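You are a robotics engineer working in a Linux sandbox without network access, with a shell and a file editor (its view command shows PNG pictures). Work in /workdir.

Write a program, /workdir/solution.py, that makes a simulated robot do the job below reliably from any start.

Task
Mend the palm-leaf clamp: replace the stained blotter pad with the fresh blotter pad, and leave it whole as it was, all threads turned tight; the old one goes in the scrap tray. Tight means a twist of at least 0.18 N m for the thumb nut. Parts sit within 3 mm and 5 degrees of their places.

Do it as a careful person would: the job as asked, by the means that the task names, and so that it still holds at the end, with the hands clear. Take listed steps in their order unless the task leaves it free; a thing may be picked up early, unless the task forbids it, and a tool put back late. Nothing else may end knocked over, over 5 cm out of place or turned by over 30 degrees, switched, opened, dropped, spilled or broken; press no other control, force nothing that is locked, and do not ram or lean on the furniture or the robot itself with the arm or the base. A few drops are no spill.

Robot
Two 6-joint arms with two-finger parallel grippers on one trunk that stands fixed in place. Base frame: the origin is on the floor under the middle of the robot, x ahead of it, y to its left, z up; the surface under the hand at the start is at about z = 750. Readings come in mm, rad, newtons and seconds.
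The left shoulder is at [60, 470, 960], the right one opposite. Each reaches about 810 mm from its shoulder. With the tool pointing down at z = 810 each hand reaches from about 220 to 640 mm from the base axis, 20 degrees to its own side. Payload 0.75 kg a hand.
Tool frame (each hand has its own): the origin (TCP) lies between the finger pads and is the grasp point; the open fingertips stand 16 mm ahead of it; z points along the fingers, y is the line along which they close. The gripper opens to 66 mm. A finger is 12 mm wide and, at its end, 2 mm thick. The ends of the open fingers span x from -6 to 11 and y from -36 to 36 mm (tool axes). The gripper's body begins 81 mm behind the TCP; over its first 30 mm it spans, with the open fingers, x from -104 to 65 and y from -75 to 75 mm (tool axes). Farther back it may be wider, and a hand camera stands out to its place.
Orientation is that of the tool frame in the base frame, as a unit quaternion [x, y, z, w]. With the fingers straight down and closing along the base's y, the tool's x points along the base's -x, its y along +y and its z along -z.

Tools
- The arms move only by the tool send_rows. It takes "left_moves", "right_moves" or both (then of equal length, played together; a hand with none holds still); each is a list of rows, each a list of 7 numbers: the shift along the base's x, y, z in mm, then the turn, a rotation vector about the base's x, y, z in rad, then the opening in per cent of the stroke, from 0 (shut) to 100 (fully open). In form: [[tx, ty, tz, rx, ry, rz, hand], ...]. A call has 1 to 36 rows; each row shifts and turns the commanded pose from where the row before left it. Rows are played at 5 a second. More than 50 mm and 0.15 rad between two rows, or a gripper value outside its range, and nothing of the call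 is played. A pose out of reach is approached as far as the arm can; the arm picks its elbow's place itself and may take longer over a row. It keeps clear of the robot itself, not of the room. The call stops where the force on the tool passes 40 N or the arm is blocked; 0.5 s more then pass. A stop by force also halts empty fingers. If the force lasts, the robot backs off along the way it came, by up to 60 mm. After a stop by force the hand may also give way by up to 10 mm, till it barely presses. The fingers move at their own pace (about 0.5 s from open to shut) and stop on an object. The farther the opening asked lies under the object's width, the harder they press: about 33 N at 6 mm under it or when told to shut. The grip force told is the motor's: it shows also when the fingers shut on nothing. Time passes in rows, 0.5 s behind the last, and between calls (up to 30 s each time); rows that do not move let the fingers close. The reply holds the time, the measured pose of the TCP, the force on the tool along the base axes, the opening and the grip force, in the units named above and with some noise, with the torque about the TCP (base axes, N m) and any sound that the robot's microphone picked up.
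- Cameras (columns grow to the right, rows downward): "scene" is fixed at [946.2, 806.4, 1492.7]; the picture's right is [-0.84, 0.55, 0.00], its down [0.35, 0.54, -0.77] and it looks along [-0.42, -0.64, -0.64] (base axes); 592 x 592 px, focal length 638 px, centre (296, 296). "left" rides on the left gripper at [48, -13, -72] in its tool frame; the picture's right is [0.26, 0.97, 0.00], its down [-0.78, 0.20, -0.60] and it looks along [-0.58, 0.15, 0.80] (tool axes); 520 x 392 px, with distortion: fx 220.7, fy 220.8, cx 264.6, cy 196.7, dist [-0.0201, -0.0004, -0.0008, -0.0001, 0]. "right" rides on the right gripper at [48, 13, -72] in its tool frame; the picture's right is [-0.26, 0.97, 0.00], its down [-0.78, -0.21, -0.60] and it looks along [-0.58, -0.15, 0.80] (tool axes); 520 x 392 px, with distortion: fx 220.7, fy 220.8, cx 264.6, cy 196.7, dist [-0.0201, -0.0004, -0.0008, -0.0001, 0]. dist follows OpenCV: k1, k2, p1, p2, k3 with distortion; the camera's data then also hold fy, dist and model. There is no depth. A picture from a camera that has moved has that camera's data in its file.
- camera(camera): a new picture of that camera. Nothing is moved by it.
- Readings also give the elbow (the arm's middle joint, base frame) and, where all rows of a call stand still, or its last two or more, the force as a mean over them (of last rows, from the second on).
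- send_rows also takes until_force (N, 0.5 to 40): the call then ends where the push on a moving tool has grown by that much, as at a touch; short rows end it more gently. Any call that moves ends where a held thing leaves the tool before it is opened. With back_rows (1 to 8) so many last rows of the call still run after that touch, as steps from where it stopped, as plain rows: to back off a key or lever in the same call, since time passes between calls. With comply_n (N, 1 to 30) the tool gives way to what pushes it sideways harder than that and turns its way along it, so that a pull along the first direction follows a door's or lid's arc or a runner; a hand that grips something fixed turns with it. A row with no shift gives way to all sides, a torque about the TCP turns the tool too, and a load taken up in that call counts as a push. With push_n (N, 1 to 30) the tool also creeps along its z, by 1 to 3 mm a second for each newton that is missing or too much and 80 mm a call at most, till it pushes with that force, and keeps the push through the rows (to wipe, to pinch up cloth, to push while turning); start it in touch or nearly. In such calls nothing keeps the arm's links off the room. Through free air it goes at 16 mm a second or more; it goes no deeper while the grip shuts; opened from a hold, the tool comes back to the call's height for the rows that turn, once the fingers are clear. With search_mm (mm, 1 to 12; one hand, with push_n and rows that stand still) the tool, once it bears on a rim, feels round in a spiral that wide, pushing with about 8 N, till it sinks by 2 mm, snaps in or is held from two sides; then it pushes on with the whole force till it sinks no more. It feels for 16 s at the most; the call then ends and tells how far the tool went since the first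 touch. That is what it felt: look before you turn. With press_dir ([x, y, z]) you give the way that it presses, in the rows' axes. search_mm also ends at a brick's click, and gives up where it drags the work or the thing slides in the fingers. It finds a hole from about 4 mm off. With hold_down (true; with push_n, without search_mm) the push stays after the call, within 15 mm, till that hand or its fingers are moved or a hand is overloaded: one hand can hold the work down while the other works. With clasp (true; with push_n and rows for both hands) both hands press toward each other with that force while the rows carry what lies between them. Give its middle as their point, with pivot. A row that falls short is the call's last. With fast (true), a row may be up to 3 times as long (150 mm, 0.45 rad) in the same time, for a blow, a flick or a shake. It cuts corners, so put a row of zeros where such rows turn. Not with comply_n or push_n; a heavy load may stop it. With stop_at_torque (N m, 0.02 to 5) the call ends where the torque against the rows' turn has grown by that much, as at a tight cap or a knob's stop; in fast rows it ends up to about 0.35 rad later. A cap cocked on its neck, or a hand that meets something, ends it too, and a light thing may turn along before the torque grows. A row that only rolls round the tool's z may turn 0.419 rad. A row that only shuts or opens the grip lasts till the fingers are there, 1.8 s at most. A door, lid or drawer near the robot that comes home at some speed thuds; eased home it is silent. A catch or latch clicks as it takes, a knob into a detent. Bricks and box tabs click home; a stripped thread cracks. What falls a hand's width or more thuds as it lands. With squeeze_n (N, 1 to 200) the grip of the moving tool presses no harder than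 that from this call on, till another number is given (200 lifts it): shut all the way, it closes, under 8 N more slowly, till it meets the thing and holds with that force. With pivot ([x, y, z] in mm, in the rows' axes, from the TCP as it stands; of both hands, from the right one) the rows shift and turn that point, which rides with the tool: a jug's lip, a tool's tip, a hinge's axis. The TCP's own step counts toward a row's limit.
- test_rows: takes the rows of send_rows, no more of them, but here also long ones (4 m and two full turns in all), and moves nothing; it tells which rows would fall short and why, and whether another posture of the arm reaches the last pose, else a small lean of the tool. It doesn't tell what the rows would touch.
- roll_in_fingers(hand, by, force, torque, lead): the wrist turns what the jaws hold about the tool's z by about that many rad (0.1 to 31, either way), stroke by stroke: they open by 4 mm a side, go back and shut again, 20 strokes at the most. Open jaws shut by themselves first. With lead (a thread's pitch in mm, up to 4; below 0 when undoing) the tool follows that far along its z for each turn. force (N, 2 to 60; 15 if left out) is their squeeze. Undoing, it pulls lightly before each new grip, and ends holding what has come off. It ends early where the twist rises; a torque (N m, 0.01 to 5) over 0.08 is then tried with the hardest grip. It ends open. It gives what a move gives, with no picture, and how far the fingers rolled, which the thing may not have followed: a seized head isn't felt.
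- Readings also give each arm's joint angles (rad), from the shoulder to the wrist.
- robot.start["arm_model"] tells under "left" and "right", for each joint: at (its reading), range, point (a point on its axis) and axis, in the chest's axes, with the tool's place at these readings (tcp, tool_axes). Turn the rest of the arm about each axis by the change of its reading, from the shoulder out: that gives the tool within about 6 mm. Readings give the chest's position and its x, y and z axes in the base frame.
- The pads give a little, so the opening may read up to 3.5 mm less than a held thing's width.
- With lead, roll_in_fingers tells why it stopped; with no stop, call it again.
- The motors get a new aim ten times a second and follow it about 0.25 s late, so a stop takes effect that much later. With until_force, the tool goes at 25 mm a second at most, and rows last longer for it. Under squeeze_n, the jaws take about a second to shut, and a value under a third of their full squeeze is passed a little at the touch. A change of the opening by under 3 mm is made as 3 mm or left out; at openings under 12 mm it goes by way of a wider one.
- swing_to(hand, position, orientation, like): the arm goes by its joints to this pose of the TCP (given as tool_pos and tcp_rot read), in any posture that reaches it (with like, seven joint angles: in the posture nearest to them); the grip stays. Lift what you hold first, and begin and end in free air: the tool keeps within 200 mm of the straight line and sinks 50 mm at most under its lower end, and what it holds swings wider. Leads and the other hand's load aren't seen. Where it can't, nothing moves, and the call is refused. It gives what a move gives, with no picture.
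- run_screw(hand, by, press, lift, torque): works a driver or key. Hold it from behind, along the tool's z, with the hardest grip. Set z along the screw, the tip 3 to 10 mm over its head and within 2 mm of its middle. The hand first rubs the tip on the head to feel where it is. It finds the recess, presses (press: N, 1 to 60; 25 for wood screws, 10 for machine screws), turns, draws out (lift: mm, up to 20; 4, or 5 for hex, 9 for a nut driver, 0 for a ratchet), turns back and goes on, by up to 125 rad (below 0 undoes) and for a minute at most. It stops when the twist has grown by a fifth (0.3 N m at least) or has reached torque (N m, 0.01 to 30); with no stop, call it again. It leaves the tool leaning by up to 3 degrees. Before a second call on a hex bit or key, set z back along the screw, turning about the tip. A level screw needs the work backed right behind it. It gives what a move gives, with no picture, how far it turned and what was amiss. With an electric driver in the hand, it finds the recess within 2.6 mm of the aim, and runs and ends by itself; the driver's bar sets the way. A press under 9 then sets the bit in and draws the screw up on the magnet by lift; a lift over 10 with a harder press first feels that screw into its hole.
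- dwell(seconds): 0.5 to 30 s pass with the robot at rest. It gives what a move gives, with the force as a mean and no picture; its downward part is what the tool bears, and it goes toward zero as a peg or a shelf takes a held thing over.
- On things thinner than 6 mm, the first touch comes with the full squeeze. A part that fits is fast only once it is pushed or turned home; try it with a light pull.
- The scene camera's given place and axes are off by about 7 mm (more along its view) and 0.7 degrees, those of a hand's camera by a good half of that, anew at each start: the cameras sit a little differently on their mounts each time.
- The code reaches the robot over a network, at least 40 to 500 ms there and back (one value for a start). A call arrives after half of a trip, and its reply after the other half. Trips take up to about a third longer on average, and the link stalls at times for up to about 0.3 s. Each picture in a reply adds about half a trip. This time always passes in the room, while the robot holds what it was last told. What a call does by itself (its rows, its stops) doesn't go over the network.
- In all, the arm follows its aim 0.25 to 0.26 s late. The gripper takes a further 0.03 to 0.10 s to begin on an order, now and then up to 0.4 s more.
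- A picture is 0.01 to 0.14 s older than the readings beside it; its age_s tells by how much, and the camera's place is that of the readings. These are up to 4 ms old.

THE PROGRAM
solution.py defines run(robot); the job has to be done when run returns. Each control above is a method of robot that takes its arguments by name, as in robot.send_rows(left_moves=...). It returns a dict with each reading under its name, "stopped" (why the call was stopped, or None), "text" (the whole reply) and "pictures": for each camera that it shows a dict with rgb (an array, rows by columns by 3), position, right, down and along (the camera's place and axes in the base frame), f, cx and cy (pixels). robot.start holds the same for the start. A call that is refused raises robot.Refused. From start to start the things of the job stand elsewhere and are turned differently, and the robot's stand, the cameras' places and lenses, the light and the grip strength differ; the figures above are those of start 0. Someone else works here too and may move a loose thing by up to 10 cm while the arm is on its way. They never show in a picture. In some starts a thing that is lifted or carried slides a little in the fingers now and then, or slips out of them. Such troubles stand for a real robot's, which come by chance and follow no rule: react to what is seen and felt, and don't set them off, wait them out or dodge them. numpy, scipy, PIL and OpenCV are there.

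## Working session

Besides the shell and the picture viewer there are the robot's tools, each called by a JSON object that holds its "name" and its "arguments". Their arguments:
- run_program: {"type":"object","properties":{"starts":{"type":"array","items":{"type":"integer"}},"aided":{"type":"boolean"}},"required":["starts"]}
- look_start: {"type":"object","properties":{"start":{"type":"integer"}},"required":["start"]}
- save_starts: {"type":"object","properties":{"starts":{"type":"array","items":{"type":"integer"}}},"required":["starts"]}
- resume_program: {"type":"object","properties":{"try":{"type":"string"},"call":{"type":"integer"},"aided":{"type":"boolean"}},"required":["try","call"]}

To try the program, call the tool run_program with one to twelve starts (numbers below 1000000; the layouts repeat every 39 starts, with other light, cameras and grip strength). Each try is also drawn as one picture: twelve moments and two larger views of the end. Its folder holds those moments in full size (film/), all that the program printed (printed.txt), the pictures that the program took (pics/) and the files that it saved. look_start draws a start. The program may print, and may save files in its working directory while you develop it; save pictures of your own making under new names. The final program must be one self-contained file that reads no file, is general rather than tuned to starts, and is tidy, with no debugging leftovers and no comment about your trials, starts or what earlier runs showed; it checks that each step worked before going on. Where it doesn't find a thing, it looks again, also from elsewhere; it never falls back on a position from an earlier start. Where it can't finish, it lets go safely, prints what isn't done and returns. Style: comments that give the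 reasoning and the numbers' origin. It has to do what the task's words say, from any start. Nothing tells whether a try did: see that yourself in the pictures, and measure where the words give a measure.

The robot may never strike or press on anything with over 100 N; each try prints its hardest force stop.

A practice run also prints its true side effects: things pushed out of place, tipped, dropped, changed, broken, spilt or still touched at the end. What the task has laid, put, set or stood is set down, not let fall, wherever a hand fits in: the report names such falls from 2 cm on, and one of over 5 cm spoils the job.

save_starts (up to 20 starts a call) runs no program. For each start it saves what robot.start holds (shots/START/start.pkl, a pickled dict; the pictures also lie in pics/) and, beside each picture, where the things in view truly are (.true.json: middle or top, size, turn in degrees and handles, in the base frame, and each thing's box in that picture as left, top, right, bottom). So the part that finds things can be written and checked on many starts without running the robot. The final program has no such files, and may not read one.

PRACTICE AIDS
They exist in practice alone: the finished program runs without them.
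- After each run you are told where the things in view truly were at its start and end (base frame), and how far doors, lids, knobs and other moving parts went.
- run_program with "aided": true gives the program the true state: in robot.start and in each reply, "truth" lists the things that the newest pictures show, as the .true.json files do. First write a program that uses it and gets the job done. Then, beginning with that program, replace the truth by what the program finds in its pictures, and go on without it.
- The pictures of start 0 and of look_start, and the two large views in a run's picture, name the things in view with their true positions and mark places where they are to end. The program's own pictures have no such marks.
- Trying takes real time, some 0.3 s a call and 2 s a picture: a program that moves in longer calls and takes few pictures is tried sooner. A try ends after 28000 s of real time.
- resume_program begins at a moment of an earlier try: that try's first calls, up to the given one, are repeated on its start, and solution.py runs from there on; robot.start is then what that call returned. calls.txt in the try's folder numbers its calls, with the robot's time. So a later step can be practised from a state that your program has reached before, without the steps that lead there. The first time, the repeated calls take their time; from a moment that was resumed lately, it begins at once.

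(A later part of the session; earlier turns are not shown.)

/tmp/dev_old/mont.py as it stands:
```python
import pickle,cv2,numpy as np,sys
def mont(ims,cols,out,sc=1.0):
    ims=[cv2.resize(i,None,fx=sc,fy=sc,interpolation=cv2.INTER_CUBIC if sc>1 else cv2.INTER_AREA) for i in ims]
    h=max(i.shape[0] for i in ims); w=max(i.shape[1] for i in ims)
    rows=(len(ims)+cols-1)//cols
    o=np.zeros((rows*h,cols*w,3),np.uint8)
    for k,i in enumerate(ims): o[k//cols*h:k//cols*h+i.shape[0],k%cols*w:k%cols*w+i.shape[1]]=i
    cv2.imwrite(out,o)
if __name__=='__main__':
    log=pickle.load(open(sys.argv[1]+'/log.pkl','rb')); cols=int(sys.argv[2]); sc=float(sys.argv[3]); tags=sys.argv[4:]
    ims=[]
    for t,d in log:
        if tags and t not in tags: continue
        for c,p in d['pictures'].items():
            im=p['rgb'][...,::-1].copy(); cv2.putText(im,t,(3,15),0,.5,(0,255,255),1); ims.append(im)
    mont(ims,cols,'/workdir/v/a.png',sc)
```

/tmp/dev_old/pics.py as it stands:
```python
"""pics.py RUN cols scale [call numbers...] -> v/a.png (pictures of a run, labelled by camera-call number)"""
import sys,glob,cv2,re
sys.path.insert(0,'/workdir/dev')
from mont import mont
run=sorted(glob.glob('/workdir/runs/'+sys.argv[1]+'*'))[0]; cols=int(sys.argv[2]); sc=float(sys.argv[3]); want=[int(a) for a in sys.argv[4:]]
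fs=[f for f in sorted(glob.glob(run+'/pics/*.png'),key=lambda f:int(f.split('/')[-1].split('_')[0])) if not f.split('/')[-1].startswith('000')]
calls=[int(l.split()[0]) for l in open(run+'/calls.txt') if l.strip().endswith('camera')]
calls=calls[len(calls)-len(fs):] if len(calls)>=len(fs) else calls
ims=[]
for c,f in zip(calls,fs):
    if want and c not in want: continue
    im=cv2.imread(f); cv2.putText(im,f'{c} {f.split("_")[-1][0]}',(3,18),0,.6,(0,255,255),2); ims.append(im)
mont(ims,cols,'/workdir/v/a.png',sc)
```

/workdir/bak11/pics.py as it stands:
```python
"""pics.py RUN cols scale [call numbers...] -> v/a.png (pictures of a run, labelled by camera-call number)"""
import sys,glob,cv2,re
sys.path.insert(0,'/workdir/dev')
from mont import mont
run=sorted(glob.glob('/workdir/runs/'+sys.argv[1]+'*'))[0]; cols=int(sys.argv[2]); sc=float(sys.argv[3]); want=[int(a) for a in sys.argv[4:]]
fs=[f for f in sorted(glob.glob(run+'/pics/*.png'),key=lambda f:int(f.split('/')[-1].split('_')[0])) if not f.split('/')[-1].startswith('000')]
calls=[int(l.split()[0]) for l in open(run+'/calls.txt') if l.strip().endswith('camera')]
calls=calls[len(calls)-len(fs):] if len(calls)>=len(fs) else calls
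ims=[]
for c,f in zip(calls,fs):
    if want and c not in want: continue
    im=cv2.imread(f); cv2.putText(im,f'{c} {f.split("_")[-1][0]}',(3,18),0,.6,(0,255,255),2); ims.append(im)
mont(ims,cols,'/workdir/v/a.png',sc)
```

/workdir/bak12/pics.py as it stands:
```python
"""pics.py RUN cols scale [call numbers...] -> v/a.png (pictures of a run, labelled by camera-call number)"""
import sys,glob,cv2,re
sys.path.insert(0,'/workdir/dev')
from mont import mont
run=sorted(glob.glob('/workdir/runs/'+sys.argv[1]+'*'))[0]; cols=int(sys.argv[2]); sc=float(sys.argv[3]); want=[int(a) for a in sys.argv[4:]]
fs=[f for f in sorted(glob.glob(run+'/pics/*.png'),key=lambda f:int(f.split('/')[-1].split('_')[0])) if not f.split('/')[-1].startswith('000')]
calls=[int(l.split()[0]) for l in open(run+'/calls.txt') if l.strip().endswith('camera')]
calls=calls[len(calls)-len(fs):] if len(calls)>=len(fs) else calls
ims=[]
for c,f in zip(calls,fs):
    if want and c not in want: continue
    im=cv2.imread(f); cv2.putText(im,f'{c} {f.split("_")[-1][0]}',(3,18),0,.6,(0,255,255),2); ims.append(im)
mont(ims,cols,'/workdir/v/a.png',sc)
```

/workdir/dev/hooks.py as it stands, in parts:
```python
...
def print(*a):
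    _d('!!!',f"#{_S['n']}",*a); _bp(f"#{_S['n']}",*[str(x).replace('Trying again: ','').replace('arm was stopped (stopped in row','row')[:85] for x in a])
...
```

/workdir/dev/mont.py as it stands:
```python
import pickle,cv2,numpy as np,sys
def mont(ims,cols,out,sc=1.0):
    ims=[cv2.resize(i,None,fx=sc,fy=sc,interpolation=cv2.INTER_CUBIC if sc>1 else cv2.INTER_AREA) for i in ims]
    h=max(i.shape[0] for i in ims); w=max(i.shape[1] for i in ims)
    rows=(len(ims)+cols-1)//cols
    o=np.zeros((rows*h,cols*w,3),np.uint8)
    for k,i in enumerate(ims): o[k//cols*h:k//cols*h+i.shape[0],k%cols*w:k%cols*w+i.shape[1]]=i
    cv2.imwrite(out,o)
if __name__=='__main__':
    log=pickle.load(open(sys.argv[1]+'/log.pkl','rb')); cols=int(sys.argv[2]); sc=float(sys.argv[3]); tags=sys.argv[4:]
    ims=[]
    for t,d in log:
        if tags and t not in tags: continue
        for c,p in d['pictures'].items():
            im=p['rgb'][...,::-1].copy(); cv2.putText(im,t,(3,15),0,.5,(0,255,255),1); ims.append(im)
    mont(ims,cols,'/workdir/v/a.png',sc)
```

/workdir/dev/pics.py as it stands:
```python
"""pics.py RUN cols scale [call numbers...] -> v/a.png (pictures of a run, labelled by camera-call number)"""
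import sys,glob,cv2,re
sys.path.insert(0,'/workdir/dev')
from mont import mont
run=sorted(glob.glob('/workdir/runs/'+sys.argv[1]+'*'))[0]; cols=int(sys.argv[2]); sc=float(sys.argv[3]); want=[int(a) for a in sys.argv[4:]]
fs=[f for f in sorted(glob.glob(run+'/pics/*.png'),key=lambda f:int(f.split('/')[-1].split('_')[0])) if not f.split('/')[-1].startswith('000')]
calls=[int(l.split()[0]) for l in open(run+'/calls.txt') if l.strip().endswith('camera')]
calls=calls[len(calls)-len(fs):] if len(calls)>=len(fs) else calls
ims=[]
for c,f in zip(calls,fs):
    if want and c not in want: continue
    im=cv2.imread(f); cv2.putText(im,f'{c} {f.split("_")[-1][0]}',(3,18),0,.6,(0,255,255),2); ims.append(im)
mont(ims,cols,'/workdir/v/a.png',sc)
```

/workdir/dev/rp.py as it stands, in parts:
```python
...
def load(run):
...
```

{"name": "run_program", "arguments": {"starts": [1001,1002,1036,1012,1013,1005], "aided": true}}

```text
start 1001: the program ran to its end; ended at 1383 s after 809 calls; force stops 0; side effects: none; picture: runs/041_start1001/film.png
truly, at the start (base frame, mm): blotter pad middle [460.0, 115.0, 770.0], turned -90.0 degrees; dark leaf bundle middle [460.0, 115.0, 781.0], turned -90.0 degrees; fresh blotter pad middle [560.0, -329.0, 755.0], turned 94.0 degrees; pale leaf bundle middle [460.0, 115.0, 804.0], turned -90.0 degrees; blotter pad middle [460.0, 115.0, 816.0], turned -90.0 degrees; clamp board middle [460.0, 115.0, 829.0], turned -90.0 degrees; thumb nut middle [460.0, 180.0, 845.0], turned -90.0 degrees; thumb nut middle [460.0, 50.0, 845.0], turned -90.0 degrees; stained blotter pad middle [460.0, 115.0, 793.0], turned -90.0 degrees; scrap top [429.0, -192.0, 754.0], turned -91.0 degrees; scrap tray middle [429.0, -192.0,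 761.0], turned -91.0 degrees; clamp bed middle [460.0, 115.0, 797.0], turned -90.0 degrees; leaflet middle [460.0, 505.0, 883.0], turned -83.0 degrees
truly, at the end (base frame, mm): blotter pad middle [459.0, 115.0, 770.0], turned -91.0 degrees; dark leaf bundle middle [459.0, 115.0, 781.0], turned -91.0 degrees; fresh blotter pad middle [459.0, 115.0, 793.0], turned 89.0 degrees; pale leaf bundle middle [458.0, 116.0, 804.0], turned -91.0 degrees; blotter pad middle [459.0, 115.0, 816.0], turned -91.0 degrees; clamp board middle [457.0, 116.0, 829.0], turned -91.0 degrees; thumb nut middle [459.0, 180.0, 845.0], turned 123.0 degrees; thumb nut middle [457.0, 50.0, 845.0], turned 15.0 degrees; stained blotter pad middle [427.0, -194.0, 759.0], turned -91.0 degrees; scrap top [429.0, -192.0, 754.0], turned -91.0 degrees; leaflet middle [460.0, 505.0, 883.0], turned -83.0 degrees; scrap tray middle [429.0, -192.0, 761.0], turned -91.0 degrees; clamp bed middle [458.0, 115.0, 797.0], turned -91.0 degrees
#275 the right nut isn't where it was.
END 1383.0

start 1002: the program ran to its end; ended at 1304 s after 802 calls; force stops 0; side effects: none; picture: runs/041_start1002/film.png
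truly, at the start (base frame, mm): blotter pad middle [410.0, 15.0, 770.0], turned -90.0 degrees; dark leaf bundle middle [410.0, 15.0, 781.0], turned -90.0 degrees; fresh blotter pad middle [535.0, -145.0, 755.0], turned 87.0 degrees; pale leaf bundle middle [410.0, 15.0, 804.0], turned -90.0 degrees; blotter pad middle [410.0, 15.0, 816.0], turned -90.0 degrees; clamp board middle [410.0, 15.0, 829.0], turned -90.0 degrees; thumb nut middle [410.0, 80.0, 845.0], turned -90.0 degrees; thumb nut middle [410.0, -50.0, 845.0], turned -90.0 degrees; stained blotter pad middle [410.0, 15.0, 793.0], turned -90.0 degrees; scrap top [380.0, -325.0, 754.0], turned -90.0 degrees; scrap tray middle [380.0, -325.0, 761.0], turned -90.0 degrees; clamp bed middle [410.0, 15.0, 797.0], turned -90.0 degrees; fanned book middle [680.0, -62.0, 853.0], turned -71.0 degrees; leaflet middle [442.0, 415.0, 883.0], turned -88.0 degrees
truly, at the end (base frame, mm): blotter pad middle [413.0, 15.0, 770.0], turned -90.0 degrees; dark leaf bundle middle [413.0, 15.0, 781.0], turned -90.0 degrees; fresh blotter pad middle [413.0, 13.0, 793.0], turned 90.0 degrees; pale leaf bundle middle [411.0, 15.0, 804.0], turned -90.0 degrees; blotter pad middle [412.0, 13.0, 816.0], turned -90.0 degrees; clamp board middle [412.0, 14.0, 829.0], turned -91.0 degrees; thumb nut middle [412.0, 79.0, 845.0], turned 140.0 degrees; thumb nut middle [412.0, -51.0, 845.0], turned 159.0 degrees; stained blotter pad middle [382.0, -328.0, 759.0], turned -90.0 degrees; scrap top [380.0, -325.0, 754.0], turned -90.0 degrees; leaflet middle [442.0, 415.0, 883.0], turned -88.0 degrees; scrap tray middle [380.0, -325.0, 761.0], turned -90.0 degrees; clamp bed middle [412.0, 14.0, 797.0], turned -90.0 degrees
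#213 the left hand doesn't get where it is sent.
#326 the left row 7 (left hand): the held thing left the tool; the commanded pose is now t
#365 the right row 8 (right hand): the held thing left the tool; the commanded pose is now
#427 the left hand doesn't get where it is sent.
END 1304.3

start 1036: the program ran to its end; ended at 1319 s after 808 calls; force stops 0; side effects: none; picture: runs/041_start1036/film.png
truly, at the start (base frame, mm): blotter pad middle [410.0, -35.0, 770.0], turned -90.0 degrees; dark leaf bundle middle [410.0, -35.0, 781.0], turned -90.0 degrees; fresh blotter pad middle [544.0, -368.0, 755.0], turned -90.0 degrees; pale leaf bundle middle [410.0, -35.0, 804.0], turned -90.0 degrees; blotter pad middle [410.0, -35.0, 816.0], turned -90.0 degrees; clamp board middle [410.0, -35.0, 829.0], turned -90.0 degrees; thumb nut middle [410.0, 30.0, 845.0], turned -90.0 degrees; thumb nut middle [410.0, -100.0, 845.0], turned -90.0 degrees; stained blotter pad middle [410.0, -35.0, 793.0], turned -90.0 degrees; scrap top [380.0, -375.0, 754.0], turned -90.0 degrees; clamp bed middle [410.0, -35.0, 797.0], turned -90.0 degrees; leaflet middle [425.0, 357.0, 883.0], turned -85.0 degrees; scrap tray middle [380.0, -375.0, 761.0], turned -90.0 degrees; fanned book middle [680.0, -112.0, 853.0], turned -71.0 degrees; toppled book middle [718.0, 75.0, 765.0], turned -174.0 degrees
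truly, at the end (base frame, mm): blotter pad middle [412.0, -34.0, 770.0], turned -90.0 degrees; dark leaf bundle middle [412.0, -34.0, 781.0], turned -90.0 degrees; fresh blotter pad middle [412.0, -34.0, 793.0], turned -90.0 degrees; pale leaf bundle middle [412.0, -34.0, 804.0], turned -90.0 degrees; blotter pad middle [412.0, -34.0, 816.0], turned -90.0 degrees; clamp board middle [411.0, -34.0, 829.0], turned -90.0 degrees; thumb nut middle [411.0, 30.0, 845.0], turned 137.0 degrees; thumb nut middle [411.0, -100.0, 845.0], turned 163.0 degrees; stained blotter pad middle [381.0, -376.0, 759.0], turned -90.0 degrees; scrap top [380.0, -375.0, 754.0], turned -90.0 degrees; leaflet middle [425.0, 357.0, 883.0], turned -85.0 degrees; scrap tray middle [380.0, -375.0, 761.0], turned -90.0 degrees; clamp bed middle [411.0, -35.0, 797.0], turned -90.0 degrees
#452 the left row 6 (left hand): the held thing left the tool; the commanded pose is now t
END 1318.6

start 1012: the program ran to its end; ended at 1463 s after 885 calls; force stops 1, the hardest at 40 N; side effects: none; picture: runs/041_start1012/film.png
truly, at the start (base frame, mm): blotter pad middle [510.0, 115.0, 770.0], turned -90.0 degrees; dark leaf bundle middle [510.0, 115.0, 781.0], turned -90.0 degrees; fresh blotter pad middle [638.0, -149.0, 755.0], turned -89.0 degrees; pale leaf bundle middle [510.0, 115.0, 804.0], turned -90.0 degrees; blotter pad middle [510.0, 115.0, 816.0], turned -90.0 degrees; clamp board middle [510.0, 115.0, 829.0], turned -90.0 degrees; thumb nut middle [510.0, 180.0, 845.0], turned -90.0 degrees; thumb nut middle [510.0, 50.0, 845.0], turned -90.0 degrees; stained blotter pad middle [510.0, 115.0, 793.0], turned -90.0 degrees; scrap top [480.0, -225.0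, 754.0], turned -90.0 degrees; scrap tray middle [480.0, -225.0, 761.0], turned -90.0 degrees; clamp bed middle [510.0, 115.0, 797.0], turned -90.0 degrees
truly, at the end (base frame, mm): blotter pad middle [511.0, 115.0, 770.0], turned -90.0 degrees; dark leaf bundle middle [511.0, 115.0, 781.0], turned -90.0 degrees; fresh blotter pad middle [510.0, 116.0, 793.0], turned -90.0 degrees; pale leaf bundle middle [510.0, 116.0, 804.0], turned -90.0 degrees; blotter pad middle [510.0, 115.0, 816.0], turned -90.0 degrees; clamp board middle [510.0, 114.0, 829.0], turned -90.0 degrees; thumb nut middle [510.0, 180.0, 845.0], turned 133.0 degrees; thumb nut middle [509.0, 50.0, 845.0], turned 100.0 degrees; stained blotter pad middle [481.0, -229.0, 759.0], turned -90.0 degrees; scrap top [480.0, -225.0, 754.0], turned -90.0 degrees; scrap tray middle [480.0, -225.0, 761.0], turned -90.0 degrees; leaflet middle [531.0, 513.0, 883.0], turned -94.0 degrees; clamp bed middle [510.0, 115.0, 797.0], turned -90.0 degrees
#330 the left row 8 (left hand): the held thing left the tool; the commanded pose is now t
#694 the left row 10 (left hand): the force on the tool passed its limit at 40 N (the read
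END 1463.2

start 1013: the program ran to its end; ended at 1579 s after 912 calls; force stops 0; side effects: none; picture: runs/041_start1013/film.png
truly, at the start (base frame, mm): blotter pad middle [460.0, 65.0, 770.0], turned -90.0 degrees; dark leaf bundle middle [460.0, 65.0, 781.0], turned -90.0 degrees; fresh blotter pad middle [567.0, -186.0, 755.0], turned 78.0 degrees; pale leaf bundle middle [460.0, 65.0, 804.0], turned -90.0 degrees; blotter pad middle [460.0, 65.0, 816.0], turned -90.0 degrees; clamp board middle [460.0, 65.0, 829.0], turned -90.0 degrees; thumb nut middle [460.0, 130.0, 845.0], turned -90.0 degrees; thumb nut middle [460.0, 0.0, 845.0], turned -90.0 degrees; stained blotter pad middle [460.0, 65.0, 793.0], turned -90.0 degrees; scrap top [430.0, -275.0, 754.0], turned -90.0 degrees; scrap tray middle [430.0, -275.0, 761.0], turned -90.0 degrees; clamp bed middle [460.0, 65.0, 797.0], turned -90.0 degrees; fanned book middle [730.0, -12.0, 853.0], turned -71.0 degrees; leaflet middle [474.0, 445.0, 883.0], turned -97.0 degrees; fanned book middle [760.0, -352.0, 865.0], turned -53.0 degrees
truly, at the end (base frame, mm): blotter pad middle [457.0, 65.0, 770.0], turned -92.0 degrees; dark leaf bundle middle [457.0, 65.0, 781.0], turned -92.0 degrees; fresh blotter pad middle [456.0, 65.0, 793.0], turned 88.0 degrees; pale leaf bundle middle [455.0, 66.0, 804.0], turned -92.0 degrees; blotter pad middle [455.0, 65.0, 816.0], turned -92.0 degrees; clamp board middle [456.0, 65.0, 829.0], turned -93.0 degrees; thumb nut middle [458.0, 130.0, 845.0], turned 119.0 degrees; thumb nut middle [454.0, 0.0, 845.0], turned 143.0 degrees; stained blotter pad middle [429.0, -281.0, 759.0], turned -91.0 degrees; scrap top [430.0, -275.0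, 754.0], turned -90.0 degrees; leaflet middle [474.0, 445.0, 883.0], turned -97.0 degrees; scrap tray middle [430.0, -275.0, 761.0], turned -90.0 degrees; clamp bed middle [456.0, 65.0, 797.0], turned -92.0 degrees
END 1578.9

start 1005: the program ran to its end; ended at 1266 s after 666 calls; force stops 0; side effects: none; picture: runs/041_start1005/film.png
truly, at the start (base frame, mm): blotter pad middle [410.0, 165.0, 770.0], turned -90.0 degrees; dark leaf bundle middle [410.0, 165.0, 781.0], turned -90.0 degrees; fresh blotter pad middle [514.0, -30.0, 755.0], turned -82.0 degrees; pale leaf bundle middle [410.0, 165.0, 804.0], turned -90.0 degrees; blotter pad middle [410.0, 165.0, 816.0], turned -90.0 degrees; clamp board middle [410.0, 165.0, 829.0], turned -90.0 degrees; thumb nut middle [410.0, 230.0, 845.0], turned -90.0 degrees; thumb nut middle [410.0, 100.0, 845.0], turned -90.0 degrees; stained blotter pad middle [410.0, 165.0, 793.0], turned -90.0 degrees; scrap top [380.0, -175.0, 754.0], turned -90.0 degrees; leaflet middle [426.0, 553.0, 883.0], turned -83.0 degrees; clamp bed middle [410.0, 165.0, 797.0], turned -90.0 degrees; scrap tray middle [380.0, -175.0, 761.0], turned -90.0 degrees; fanned book middle [680.0, 88.0, 853.0], turned -71.0 degrees; toppled book middle [718.0, 276.0, 765.0], turned -174.0 degrees; fanned book middle [682.0, 586.0, 846.0], turned -69.0 degrees
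truly, at the end (base frame, mm): blotter pad middle [408.0, 166.0, 770.0], turned -90.0 degrees; dark leaf bundle middle [408.0, 166.0, 781.0], turned -90.0 degrees; fresh blotter pad middle [410.0, 166.0, 793.0], turned -90.0 degrees; pale leaf bundle middle [408.0, 166.0, 804.0], turned -90.0 degrees; blotter pad middle [409.0, 166.0, 816.0], turned -90.0 degrees; clamp board middle [409.0, 168.0, 829.0], turned -91.0 degrees; thumb nut middle [410.0, 231.0, 845.0], turned 129.0 degrees; thumb nut middle [409.0, 101.0, 845.0], turned 104.0 degrees; stained blotter pad middle [379.0, -178.0, 759.0], turned -90.0 degrees; scrap top [380.0, -175.0, 754.0], turned -90.0 degrees; leaflet middle [426.0, 553.0, 883.0], turned -83.0 degrees; scrap tray middle [380.0, -175.0, 761.0], turned -90.0 degrees; clamp bed middle [409.0, 166.0, 797.0], turned -90.0 degrees
#544 the left row 1 (left hand): the held thing left the tool; the commanded pose is now t
END 1266.0
```

```bash
cd /workdir; cat runs/040_start1001/pics/002_left.json | head -c 600; echo; cat > dev/tl.py <<'E'
"""tl.py RUN a b: tool pose (read) at each picture of a run"""
import sys,glob,json,numpy as np
run='/workdir/runs/'+sys.argv[1]; a,b=int(sys.argv[2]),int(sys.argv[3])
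fs=[f for f in sorted(glob.glob(run+'/pics/*.json'),key=lambda f:int(f.split('/')[-1].split('_')[0])) if not f.split('/')[-1].startswith('000') and 'true' not in f]
calls=[(int(l.split()[0]),float(l.split()[1])) for l in open(run+'/calls.txt') if l.strip().endswith('camera')]
calls=calls[len(calls)-len(fs):]
for (c,t),f in zip(calls,fs):
    if not a<=c<=b: continue
    d=json.load(open(f)); s=1 if 'left' in f else -1
    R=np.array([d['right'],d['down'],d['along']]).T
    M=np.array([[.26*s,.97,0],[-.78,.2*s,-.6],[-.58,.15*s,.8]]).T
    T=R@np.linalg.inv(M); p=np.array(d['position'])-T@np.array([48,-13*s,-72])
    head=np.degrees(np.arctan2(-T[0,1],T[1,1])); lean=np.degrees(np.arccos(np.clip(-T[2,2]/np.linalg.norm(T[:,2]),-1,1)))
    print(f"{c}{'L' if s>0 else 'R'} {p[0]:.0f},{p[1]:.0f},{p[2]:.0f} h{head:.0f} l{lean:.0f}",end=' | ')
print()
E
python dev/tl.py 040_start1001 365 590
```

```text
{"position": [217.2, 287.0, 1108.1], "right": [0.6283, 0.7778, -0.0208], "down": [0.5855, -0.455, 0.6709], "along": [0.5123, -0.4337, -0.7412], "f": 220.7, "cx": 264.6, "cy": 196.7, "fy": 220.8, "dist": [-0.0201, -0.0004, -0.0008, -0.0001, 0], "model": "radial", "age_s": 0.031}
367R 558,-347,797 h96 l2 | 369R 307,-91,792 h93 l1 | 375R 307,-91,813 h93 l2 | 378L 463,136,895 h-93 l3 | 380L 461,133,866 h-94 l3 | 382L 461,135,864 h-93 l3 | 384L 313,-52,824 h-93 l3 | 385L 313,-52,823 h-93 l3 | 391R 420,-195,827 h1 l2 | 395R 376,-195,832 h2 l3 | 399R 346,-265,949 h92 l2 | 400R 345,-266,949 h92 l2 | 401R 345,-266,949 h92 l2 | 403R 309,-93,830 h93 l2 | 407R 306,-91,778 h93 l2 | 411R 303,-91,796 h92 l1 | 413R 297,-96,793 h94 l2 | 419R 298,-96,812 h93 l2 | 422L 462,135,899 h-93 l3 | 424L 461,133,866 h-93 l3 | 426L 460,133,864 h-93 l3 | 428L 302,-55,824 h-93 l3 | 429L 301,-55,823 h-93 l3 | 434L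 308,132,821 h-94 l3 | 436L 298,128,775 h-94 l2 | 438L 299,129,768 h-95 l2 | 441L 300,128,823 h-94 l3 | 443L 259,70,798 h-94 l3 | 450L 259,66,818 h-94 l3 | 451L 259,66,818 h-94 l3 | 454R 384,-198,826 h-4 l2 | 458R 350,-194,833 h-4 l2 | 462R 328,-268,948 h92 l2 | 463R 327,-268,948 h92 l2 | 464R 327,-268,948 h92 l2 | 466R 298,-98,829 h92 l2 | 472R 296,-95,825 h92 l2 | 478R 296,-96,823 h92 l2 | 486R 296,-97,821 h93 l2 | 489R 296,-96,780 h92 l2 | 495R 296,-96,824 h92 l2 | 497R 295,-97,780 h92 l2 | 501R 295,-96,798 h92 l2 | 503R 308,-119,792 h94 l2 | 508R 268,-113,795 h93 l2 | 514R 270,-111,813 h93 l1 | 517L 463,134,896 h-93 l3 | 519L 460,134,864 h-93 l3 | 521L 461,133,865 h-93 l3 | 523L 272,-71,822 h-93 l4 | 525L 267,-74,776 h-93 l3 | 529L 266,-74,788 h-93 l3 | 531L 463,135,872 h-93 l3 | 535L 461,136,854 h-93 l3 | 537L 460,136,840 h-93 l2 | 539L 461,136,827 h-94 l3 | 541L 461,135,814 h-94 l3 | 543L 461,135,806 h-94 l3 | 547L 461,136,848 h-94 l3 | 549L 462,135,899 h-93 l4 | 551L 461,134,868 h-93 l3 | 553L 460,135,867 h-93 l3 | 555L 305,298,853 h-95 l3 | 557L 302,296,810 h-96 l2 | 561L 305,296,812 h-95 l2 | 563L 461,136,875 h-93 l3 | 567L 461,134,859 h-93 l3 | 569L 460,135,844 h-94 l3 | 571L 461,134,832 h-94 l3 | 573L 460,135,820 h-94 l3 | 577L 461,134,863 h-93 l3 | 579L 461,134,895 h-93 l3 | 581L 460,133,867 h-93 l4 | 583L 461,133,867 h-94 l3 | 585L 305,296,841 h-95 l3 | 590L 302,296,796 h-95 l2 | 
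```

```bash
cd /workdir && python dev/pics.py 040_start1001 3 0.8 375 384 391 395 399 403 428 454 458 462 466 489
```

```text
(no output)
```

View /workdir/v/a.png

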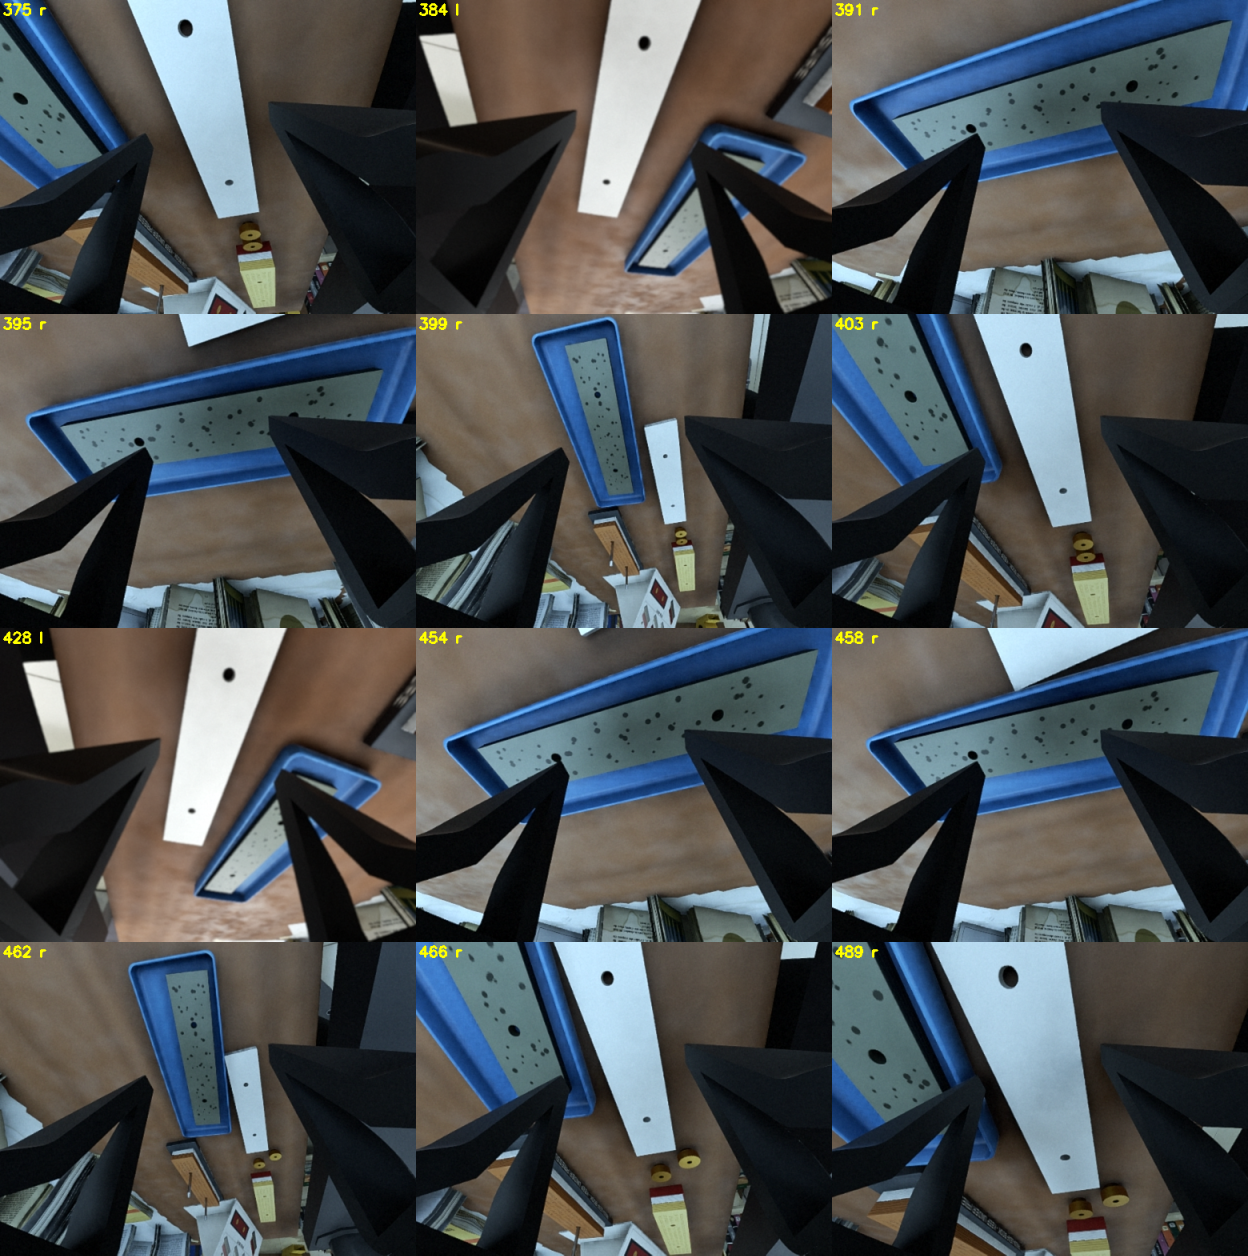

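```bash
cd /workdir && python dev/tl.py 040_start1002 245 420; python dev/tl.py 040_start1036 250 560
```

```text
248L 412,43,873 h-89 l3 | 250L 257,285,801 h-89 l2 | 256L 257,286,819 h-89 l3 | 258L 413,44,886 h-89 l3 | 264L 414,43,842 h-89 l2 | 269L 413,42,875 h-89 l3 | 271L 262,285,819 h-89 l1 | 277L 258,287,834 h-89 l1 | 279L 416,44,877 h-88 l3 | 282L 415,42,833 h-89 l2 | 286L 413,41,874 h-88 l3 | 288L 260,283,829 h-89 l2 | 294L 257,286,846 h-89 l2 | 296L 417,43,862 h-89 l3 | 300L 415,41,819 h-89 l3 | 305L 413,41,870 h-89 l4 | 310L 331,-18,940 h-89 l2 | 311L 331,-19,947 h-89 l2 | 312L 331,-19,947 h-89 l2 | 316L 230,192,950 h-89 l2 | 317L 230,192,950 h-89 l2 | 320R 356,-16,836 h-0 l0 | 322R 347,-38,830 h90 l18 | 335R 352,-16,833 h-1 l0 | 337R 349,-37,833 h90 l18 | 346R 344,-38,825 h90 l18 | 354R 351,-17,830 h-0 l0 | 356R 344,-39,825 h90 l17 | 362R 351,-35,793 h88 l18 | 370R 343,-35,821 h91 l17 | 376R 352,-35,793 h89 l18 | 385R 350,-16,829 h-0 l1 | 387R 343,-37,825 h91 l17 | 397R 349,-12,826 h-0 l1 | 399R 342,-38,823 h91 l17 | 405R 351,-15,829 h-0 l1 | 407R 343,-35,824 h90 l17 | 413R 351,-36,793 h89 l18 | 
253R 410,-58,875 h87 l1 | 255R 257,-269,819 h86 l0 | 261R 256,-270,831 h86 l1 | 263R 416,-56,871 h87 l1 | 267R 413,-57,831 h86 l1 | 271R 411,-57,872 h86 l1 | 273R 259,-269,824 h86 l0 | 279R 255,-270,841 h86 l1 | 281R 411,-58,864 h86 l1 | 284R 411,-56,817 h86 l1 | 288R 410,-56,869 h87 l2 | 290R 284,-395,810 h87 l1 | 292R 377,-390,811 h86 l1 | 294R 381,-390,797 h86 l1 | 299R 380,-394,818 h87 l1 | 301R 412,-55,896 h87 l1 | 303R 412,-58,867 h87 l1 | 305R 549,-389,827 h87 l1 | 307R 545,-389,781 h86 l0 | 311R 540,-389,798 h86 l1 | 318R 266,65,787 h85 l2 | 325R 264,77,811 h84 l1 | 327R 412,-58,899 h87 l1 | 328R 413,-58,899 h87 l1 | 329R 413,-58,899 h87 l1 | 331R 432,38,896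 h93 l22 | 333R 437,38,867 h92 l23 | 335R 434,36,862 h93 l23 | 337R 266,67,823 h86 l1 | 343R 265,67,777 h86 l1 | 347R 265,68,797 h86 l1 | 349R 389,19,864 h92 l0 | 357R 386,19,845 h92 l1 | 359R 390,23,825 h92 l1 | 361R 387,23,806 h93 l1 | 365R 381,24,852 h94 l1 | 369R 373,13,906 h94 l1 | 372L 380,62,837 h8 l15 | 376L 334,52,814 h7 l15 | 380L 378,52,827 h6 l15 | 384L 337,53,823 h6 l16 | 385L 337,52,826 h6 l16 | 386L 337,52,826 h6 l16 | 390L 239,-14,947 h-89 l4 | 391L 239,-14,947 h-89 l4 | 393L 341,73,823 h-77 l4 | 395L 341,72,780 h-77 l4 | 399L 340,71,867 h-77 l5 | 401L 287,132,790 h-91 l5 | 407L 285,128,812 h-90 l4 | 410R 435,38,902 h93 l23 | 412R 436,39,869 h93 l24 | 414R 437,39,867 h92 l24 | 416R 289,71,825 h86 l1 | 421R 280,73,779 h87 l2 | 425R 279,72,796 h87 l2 | 427R 392,25,864 h92 l3 | 435R 390,25,848 h92 l2 | 437R 391,25,826 h92 l2 | 439R 394,33,814 h92 l3 | 441R 392,31,805 h92 l3 | 445R 385,31,850 h93 l3 | 449R 380,24,912 h93 l4 | 450R 380,24,913 h93 l4 | 452R 234,-321,949 h85 l0 | 455L 380,71,837 h8 l4 | 459L 332,61,813 h7 l4 | 460L 333,60,816 h7 l4 | 464L 238,-12,948 h-89 l4 | 466L 377,63,827 h7 l15 | 470L 336,63,823 h6 l16 | 471L 337,61,825 h6 l16 | 472L 337,61,825 h6 l16 | 476L 239,-14,949 h-89 l4 | 477L 239,-14,949 h-89 l4 | 479L 342,85,823 h-77 l4 | 481L 339,83,781 h-77 l4 | 485L 338,86,869 h-78 l5 | 487L 287,130,795 h-91 l4 | 493L 284,131,810 h-91 l5 | 495L 284,128,822 h-91 l4 | 497L 285,128,779 h-90 l4 | 501L 284,130,799 h-91 l5 | 503L 276,119,800 h-91 l4 | 509L 275,124,815 h-91 l5 | 518R 438,37,897 h93 l23 | 520R 437,38,866 h92 l23 | 522R 438,37,866 h92 l23 | 524R 278,62,823 h85 l1 | 527R 269,66,778 h86 l1 | 532R 271,68,798 h87 l1 | 534R 388,17,865 h92 l1 | 542R 386,19,847 h92 l1 | 544R 390,22,827 h92 l0 | 546R 388,25,808 h92 l1 | 550R 380,24,850 h93 l1 |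 554R 374,14,907 h93 l1 | 555R 374,14,908 h93 l1 | 557R 234,-325,951 h85 l1 | 560L 377,67,833 h9 l27 | 
```

{"name": "save_starts", "arguments": {"starts": [1001,1002,1036,1012,1013]}}

```text
shots/1001: start.pkl, pics/000_scene.true.json, pics/000_right.true.json, pics/000_left.true.json
shots/1002: start.pkl, pics/000_scene.true.json, pics/000_right.true.json, pics/000_left.true.json
shots/1036: start.pkl, pics/000_scene.true.json, pics/000_right.true.json, pics/000_left.true.json
shots/1012: start.pkl, pics/000_scene.true.json, pics/000_right.true.json, pics/000_left.true.json
shots/1013: start.pkl, pics/000_scene.true.json, pics/000_right.true.json, pics/000_left.true.json
```

```bash
cd /workdir && python dev/pics.py 040_start1036 3 0.7 299 301 303 325 327 329 331 335 349 357 361 369
```

```text
(no output)
```

View /workdir/v/a.png

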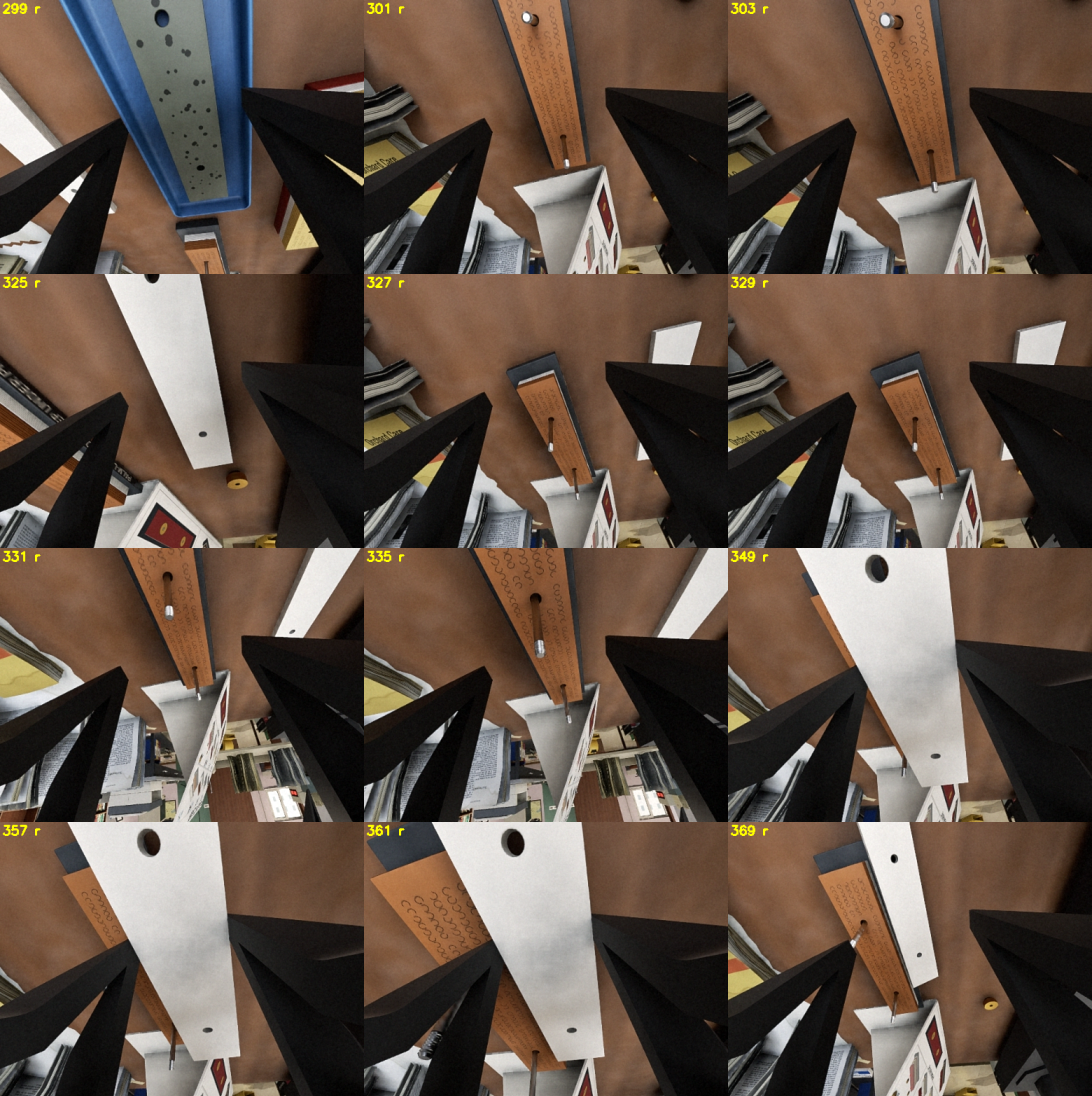

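```bash
cd /workdir && sed -n 300,328p runs/040_start1036/calls.txt | tr '\n' ';'; echo; python dev/tl.py 040_start1036 30 252; ls runs/040_start1036/film; python dev/pics.py 040_start1036 4 0.6 305 307 311 318
```

```text
300 489.6 s send_rows;301 489.6 s camera;302 491.5 s send_rows;303 491.5 s camera;304 497.2 s send_rows;305 497.2 s camera;306 500.2 s send_rows;307 500.3 s camera;308 504.4 s send_rows;309 505.4 s send_rows;310 507.4 s send_rows;311 507.6 s camera;312 513.2 s send_rows;313 513.9 s send_rows;314 516.2 s send_rows;315 517.0 s send_rows;316 517.8 s swing_to;317 522.3 s send_rows;318 522.4 s camera;319 525.1 s send_rows;320 527.7 s send_rows;321 531.7 s send_rows;322 532.4 s send_rows;323 533.4 s send_rows;324 535.0 s send_rows;325 535.1 s camera;326 539.3 s send_rows;327 539.3 s camera;328 541.4 s camera;
30L 328,27,1032 h-2 l15 | 32L 234,73,1034 h-0 l4 | 34L 332,144,1034 h1 l15 | 37R 332,-129,1035 h-4 l14 | 39R 331,-129,1038 h-4 l14 | 42L 411,44,915 h-179 l3 | 45L 417,37,860 h-179 l4 | 47L 415,38,854 h-179 l4 | 49L 417,38,856 h-179 l4 | 54L 417,37,857 h-179 l4 | 59L 416,36,857 h-179 l4 | 64L 417,36,859 h-179 l4 | 69L 417,37,858 h-179 l4 | 74L 417,37,858 h-179 l4 | 79L 418,37,859 h-179 l4 | 84L 417,37,859 h-179 l4 | 89L 417,37,860 h-179 l4 | 94L 417,37,861 h-179 l4 | 99L 418,36,862 h-179 l4 | 104L 417,37,861 h-179 l4 | 109L 417,37,885 h1 l4 | 111L 249,269,796 h-90 l3 | 118L 246,271,815 h-91 l4 | 121R 410,-102,906 h-5 l1 | 123R 411,-102,862 h-5 l1 | 125R 409,-101,858 h-5 l1 | 127R 410,-102,854 h-4 l1 | 129R 409,-102,857 h-5 l1 | 134R 410,-102,858 h-4 l1 | 139R 410,-102,859 h-4 l1 | 144R 411,-102,859 h-4 l0 | 149R 410,-102,860 h-4 l1 | 154R 411,-102,860 h-4 l1 | 159R 410,-102,862 h-4 l1 | 164R 410,-101,862 h-4 l1 | 169R 411,-102,863 h-4 l1 | 174R 411,-101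,863 h-4 l1 | 176R 412,-102,862 h-5 l1 | 178R 409,-102,862 h-5 l1 | 180R 410,-104,861 h-5 l1 | 185R 411,-102,863 h-4 l1 | 190R 410,-101,864 h-4 l1 | 199R 409,-101,883 h176 l1 | 201R 257,-99,795 h85 l0 | 212R 253,-99,819 h85 l0 | 214R 410,-55,902 h86 l1 | 218R 411,-59,856 h86 l1 | 225R 413,-52,932 h87 l1 | 229R 413,-56,901 h86 l1 | 231R 410,-59,858 h86 l1 | 235R 409,-59,873 h86 l1 | 237R 253,-273,798 h85 l1 | 243R 256,-269,817 h85 l1 | 245R 412,-60,883 h86 l1 | 249R 411,-58,842 h86 l1 | 
00_0s.png
01_50s.png
02_101s.png
03_167s.png
04_264s.png
05_412s.png
06_645s.png
07_800s.png
08_994s.png
09_1233s.png
10_1525s.png
11_1860s.png
```

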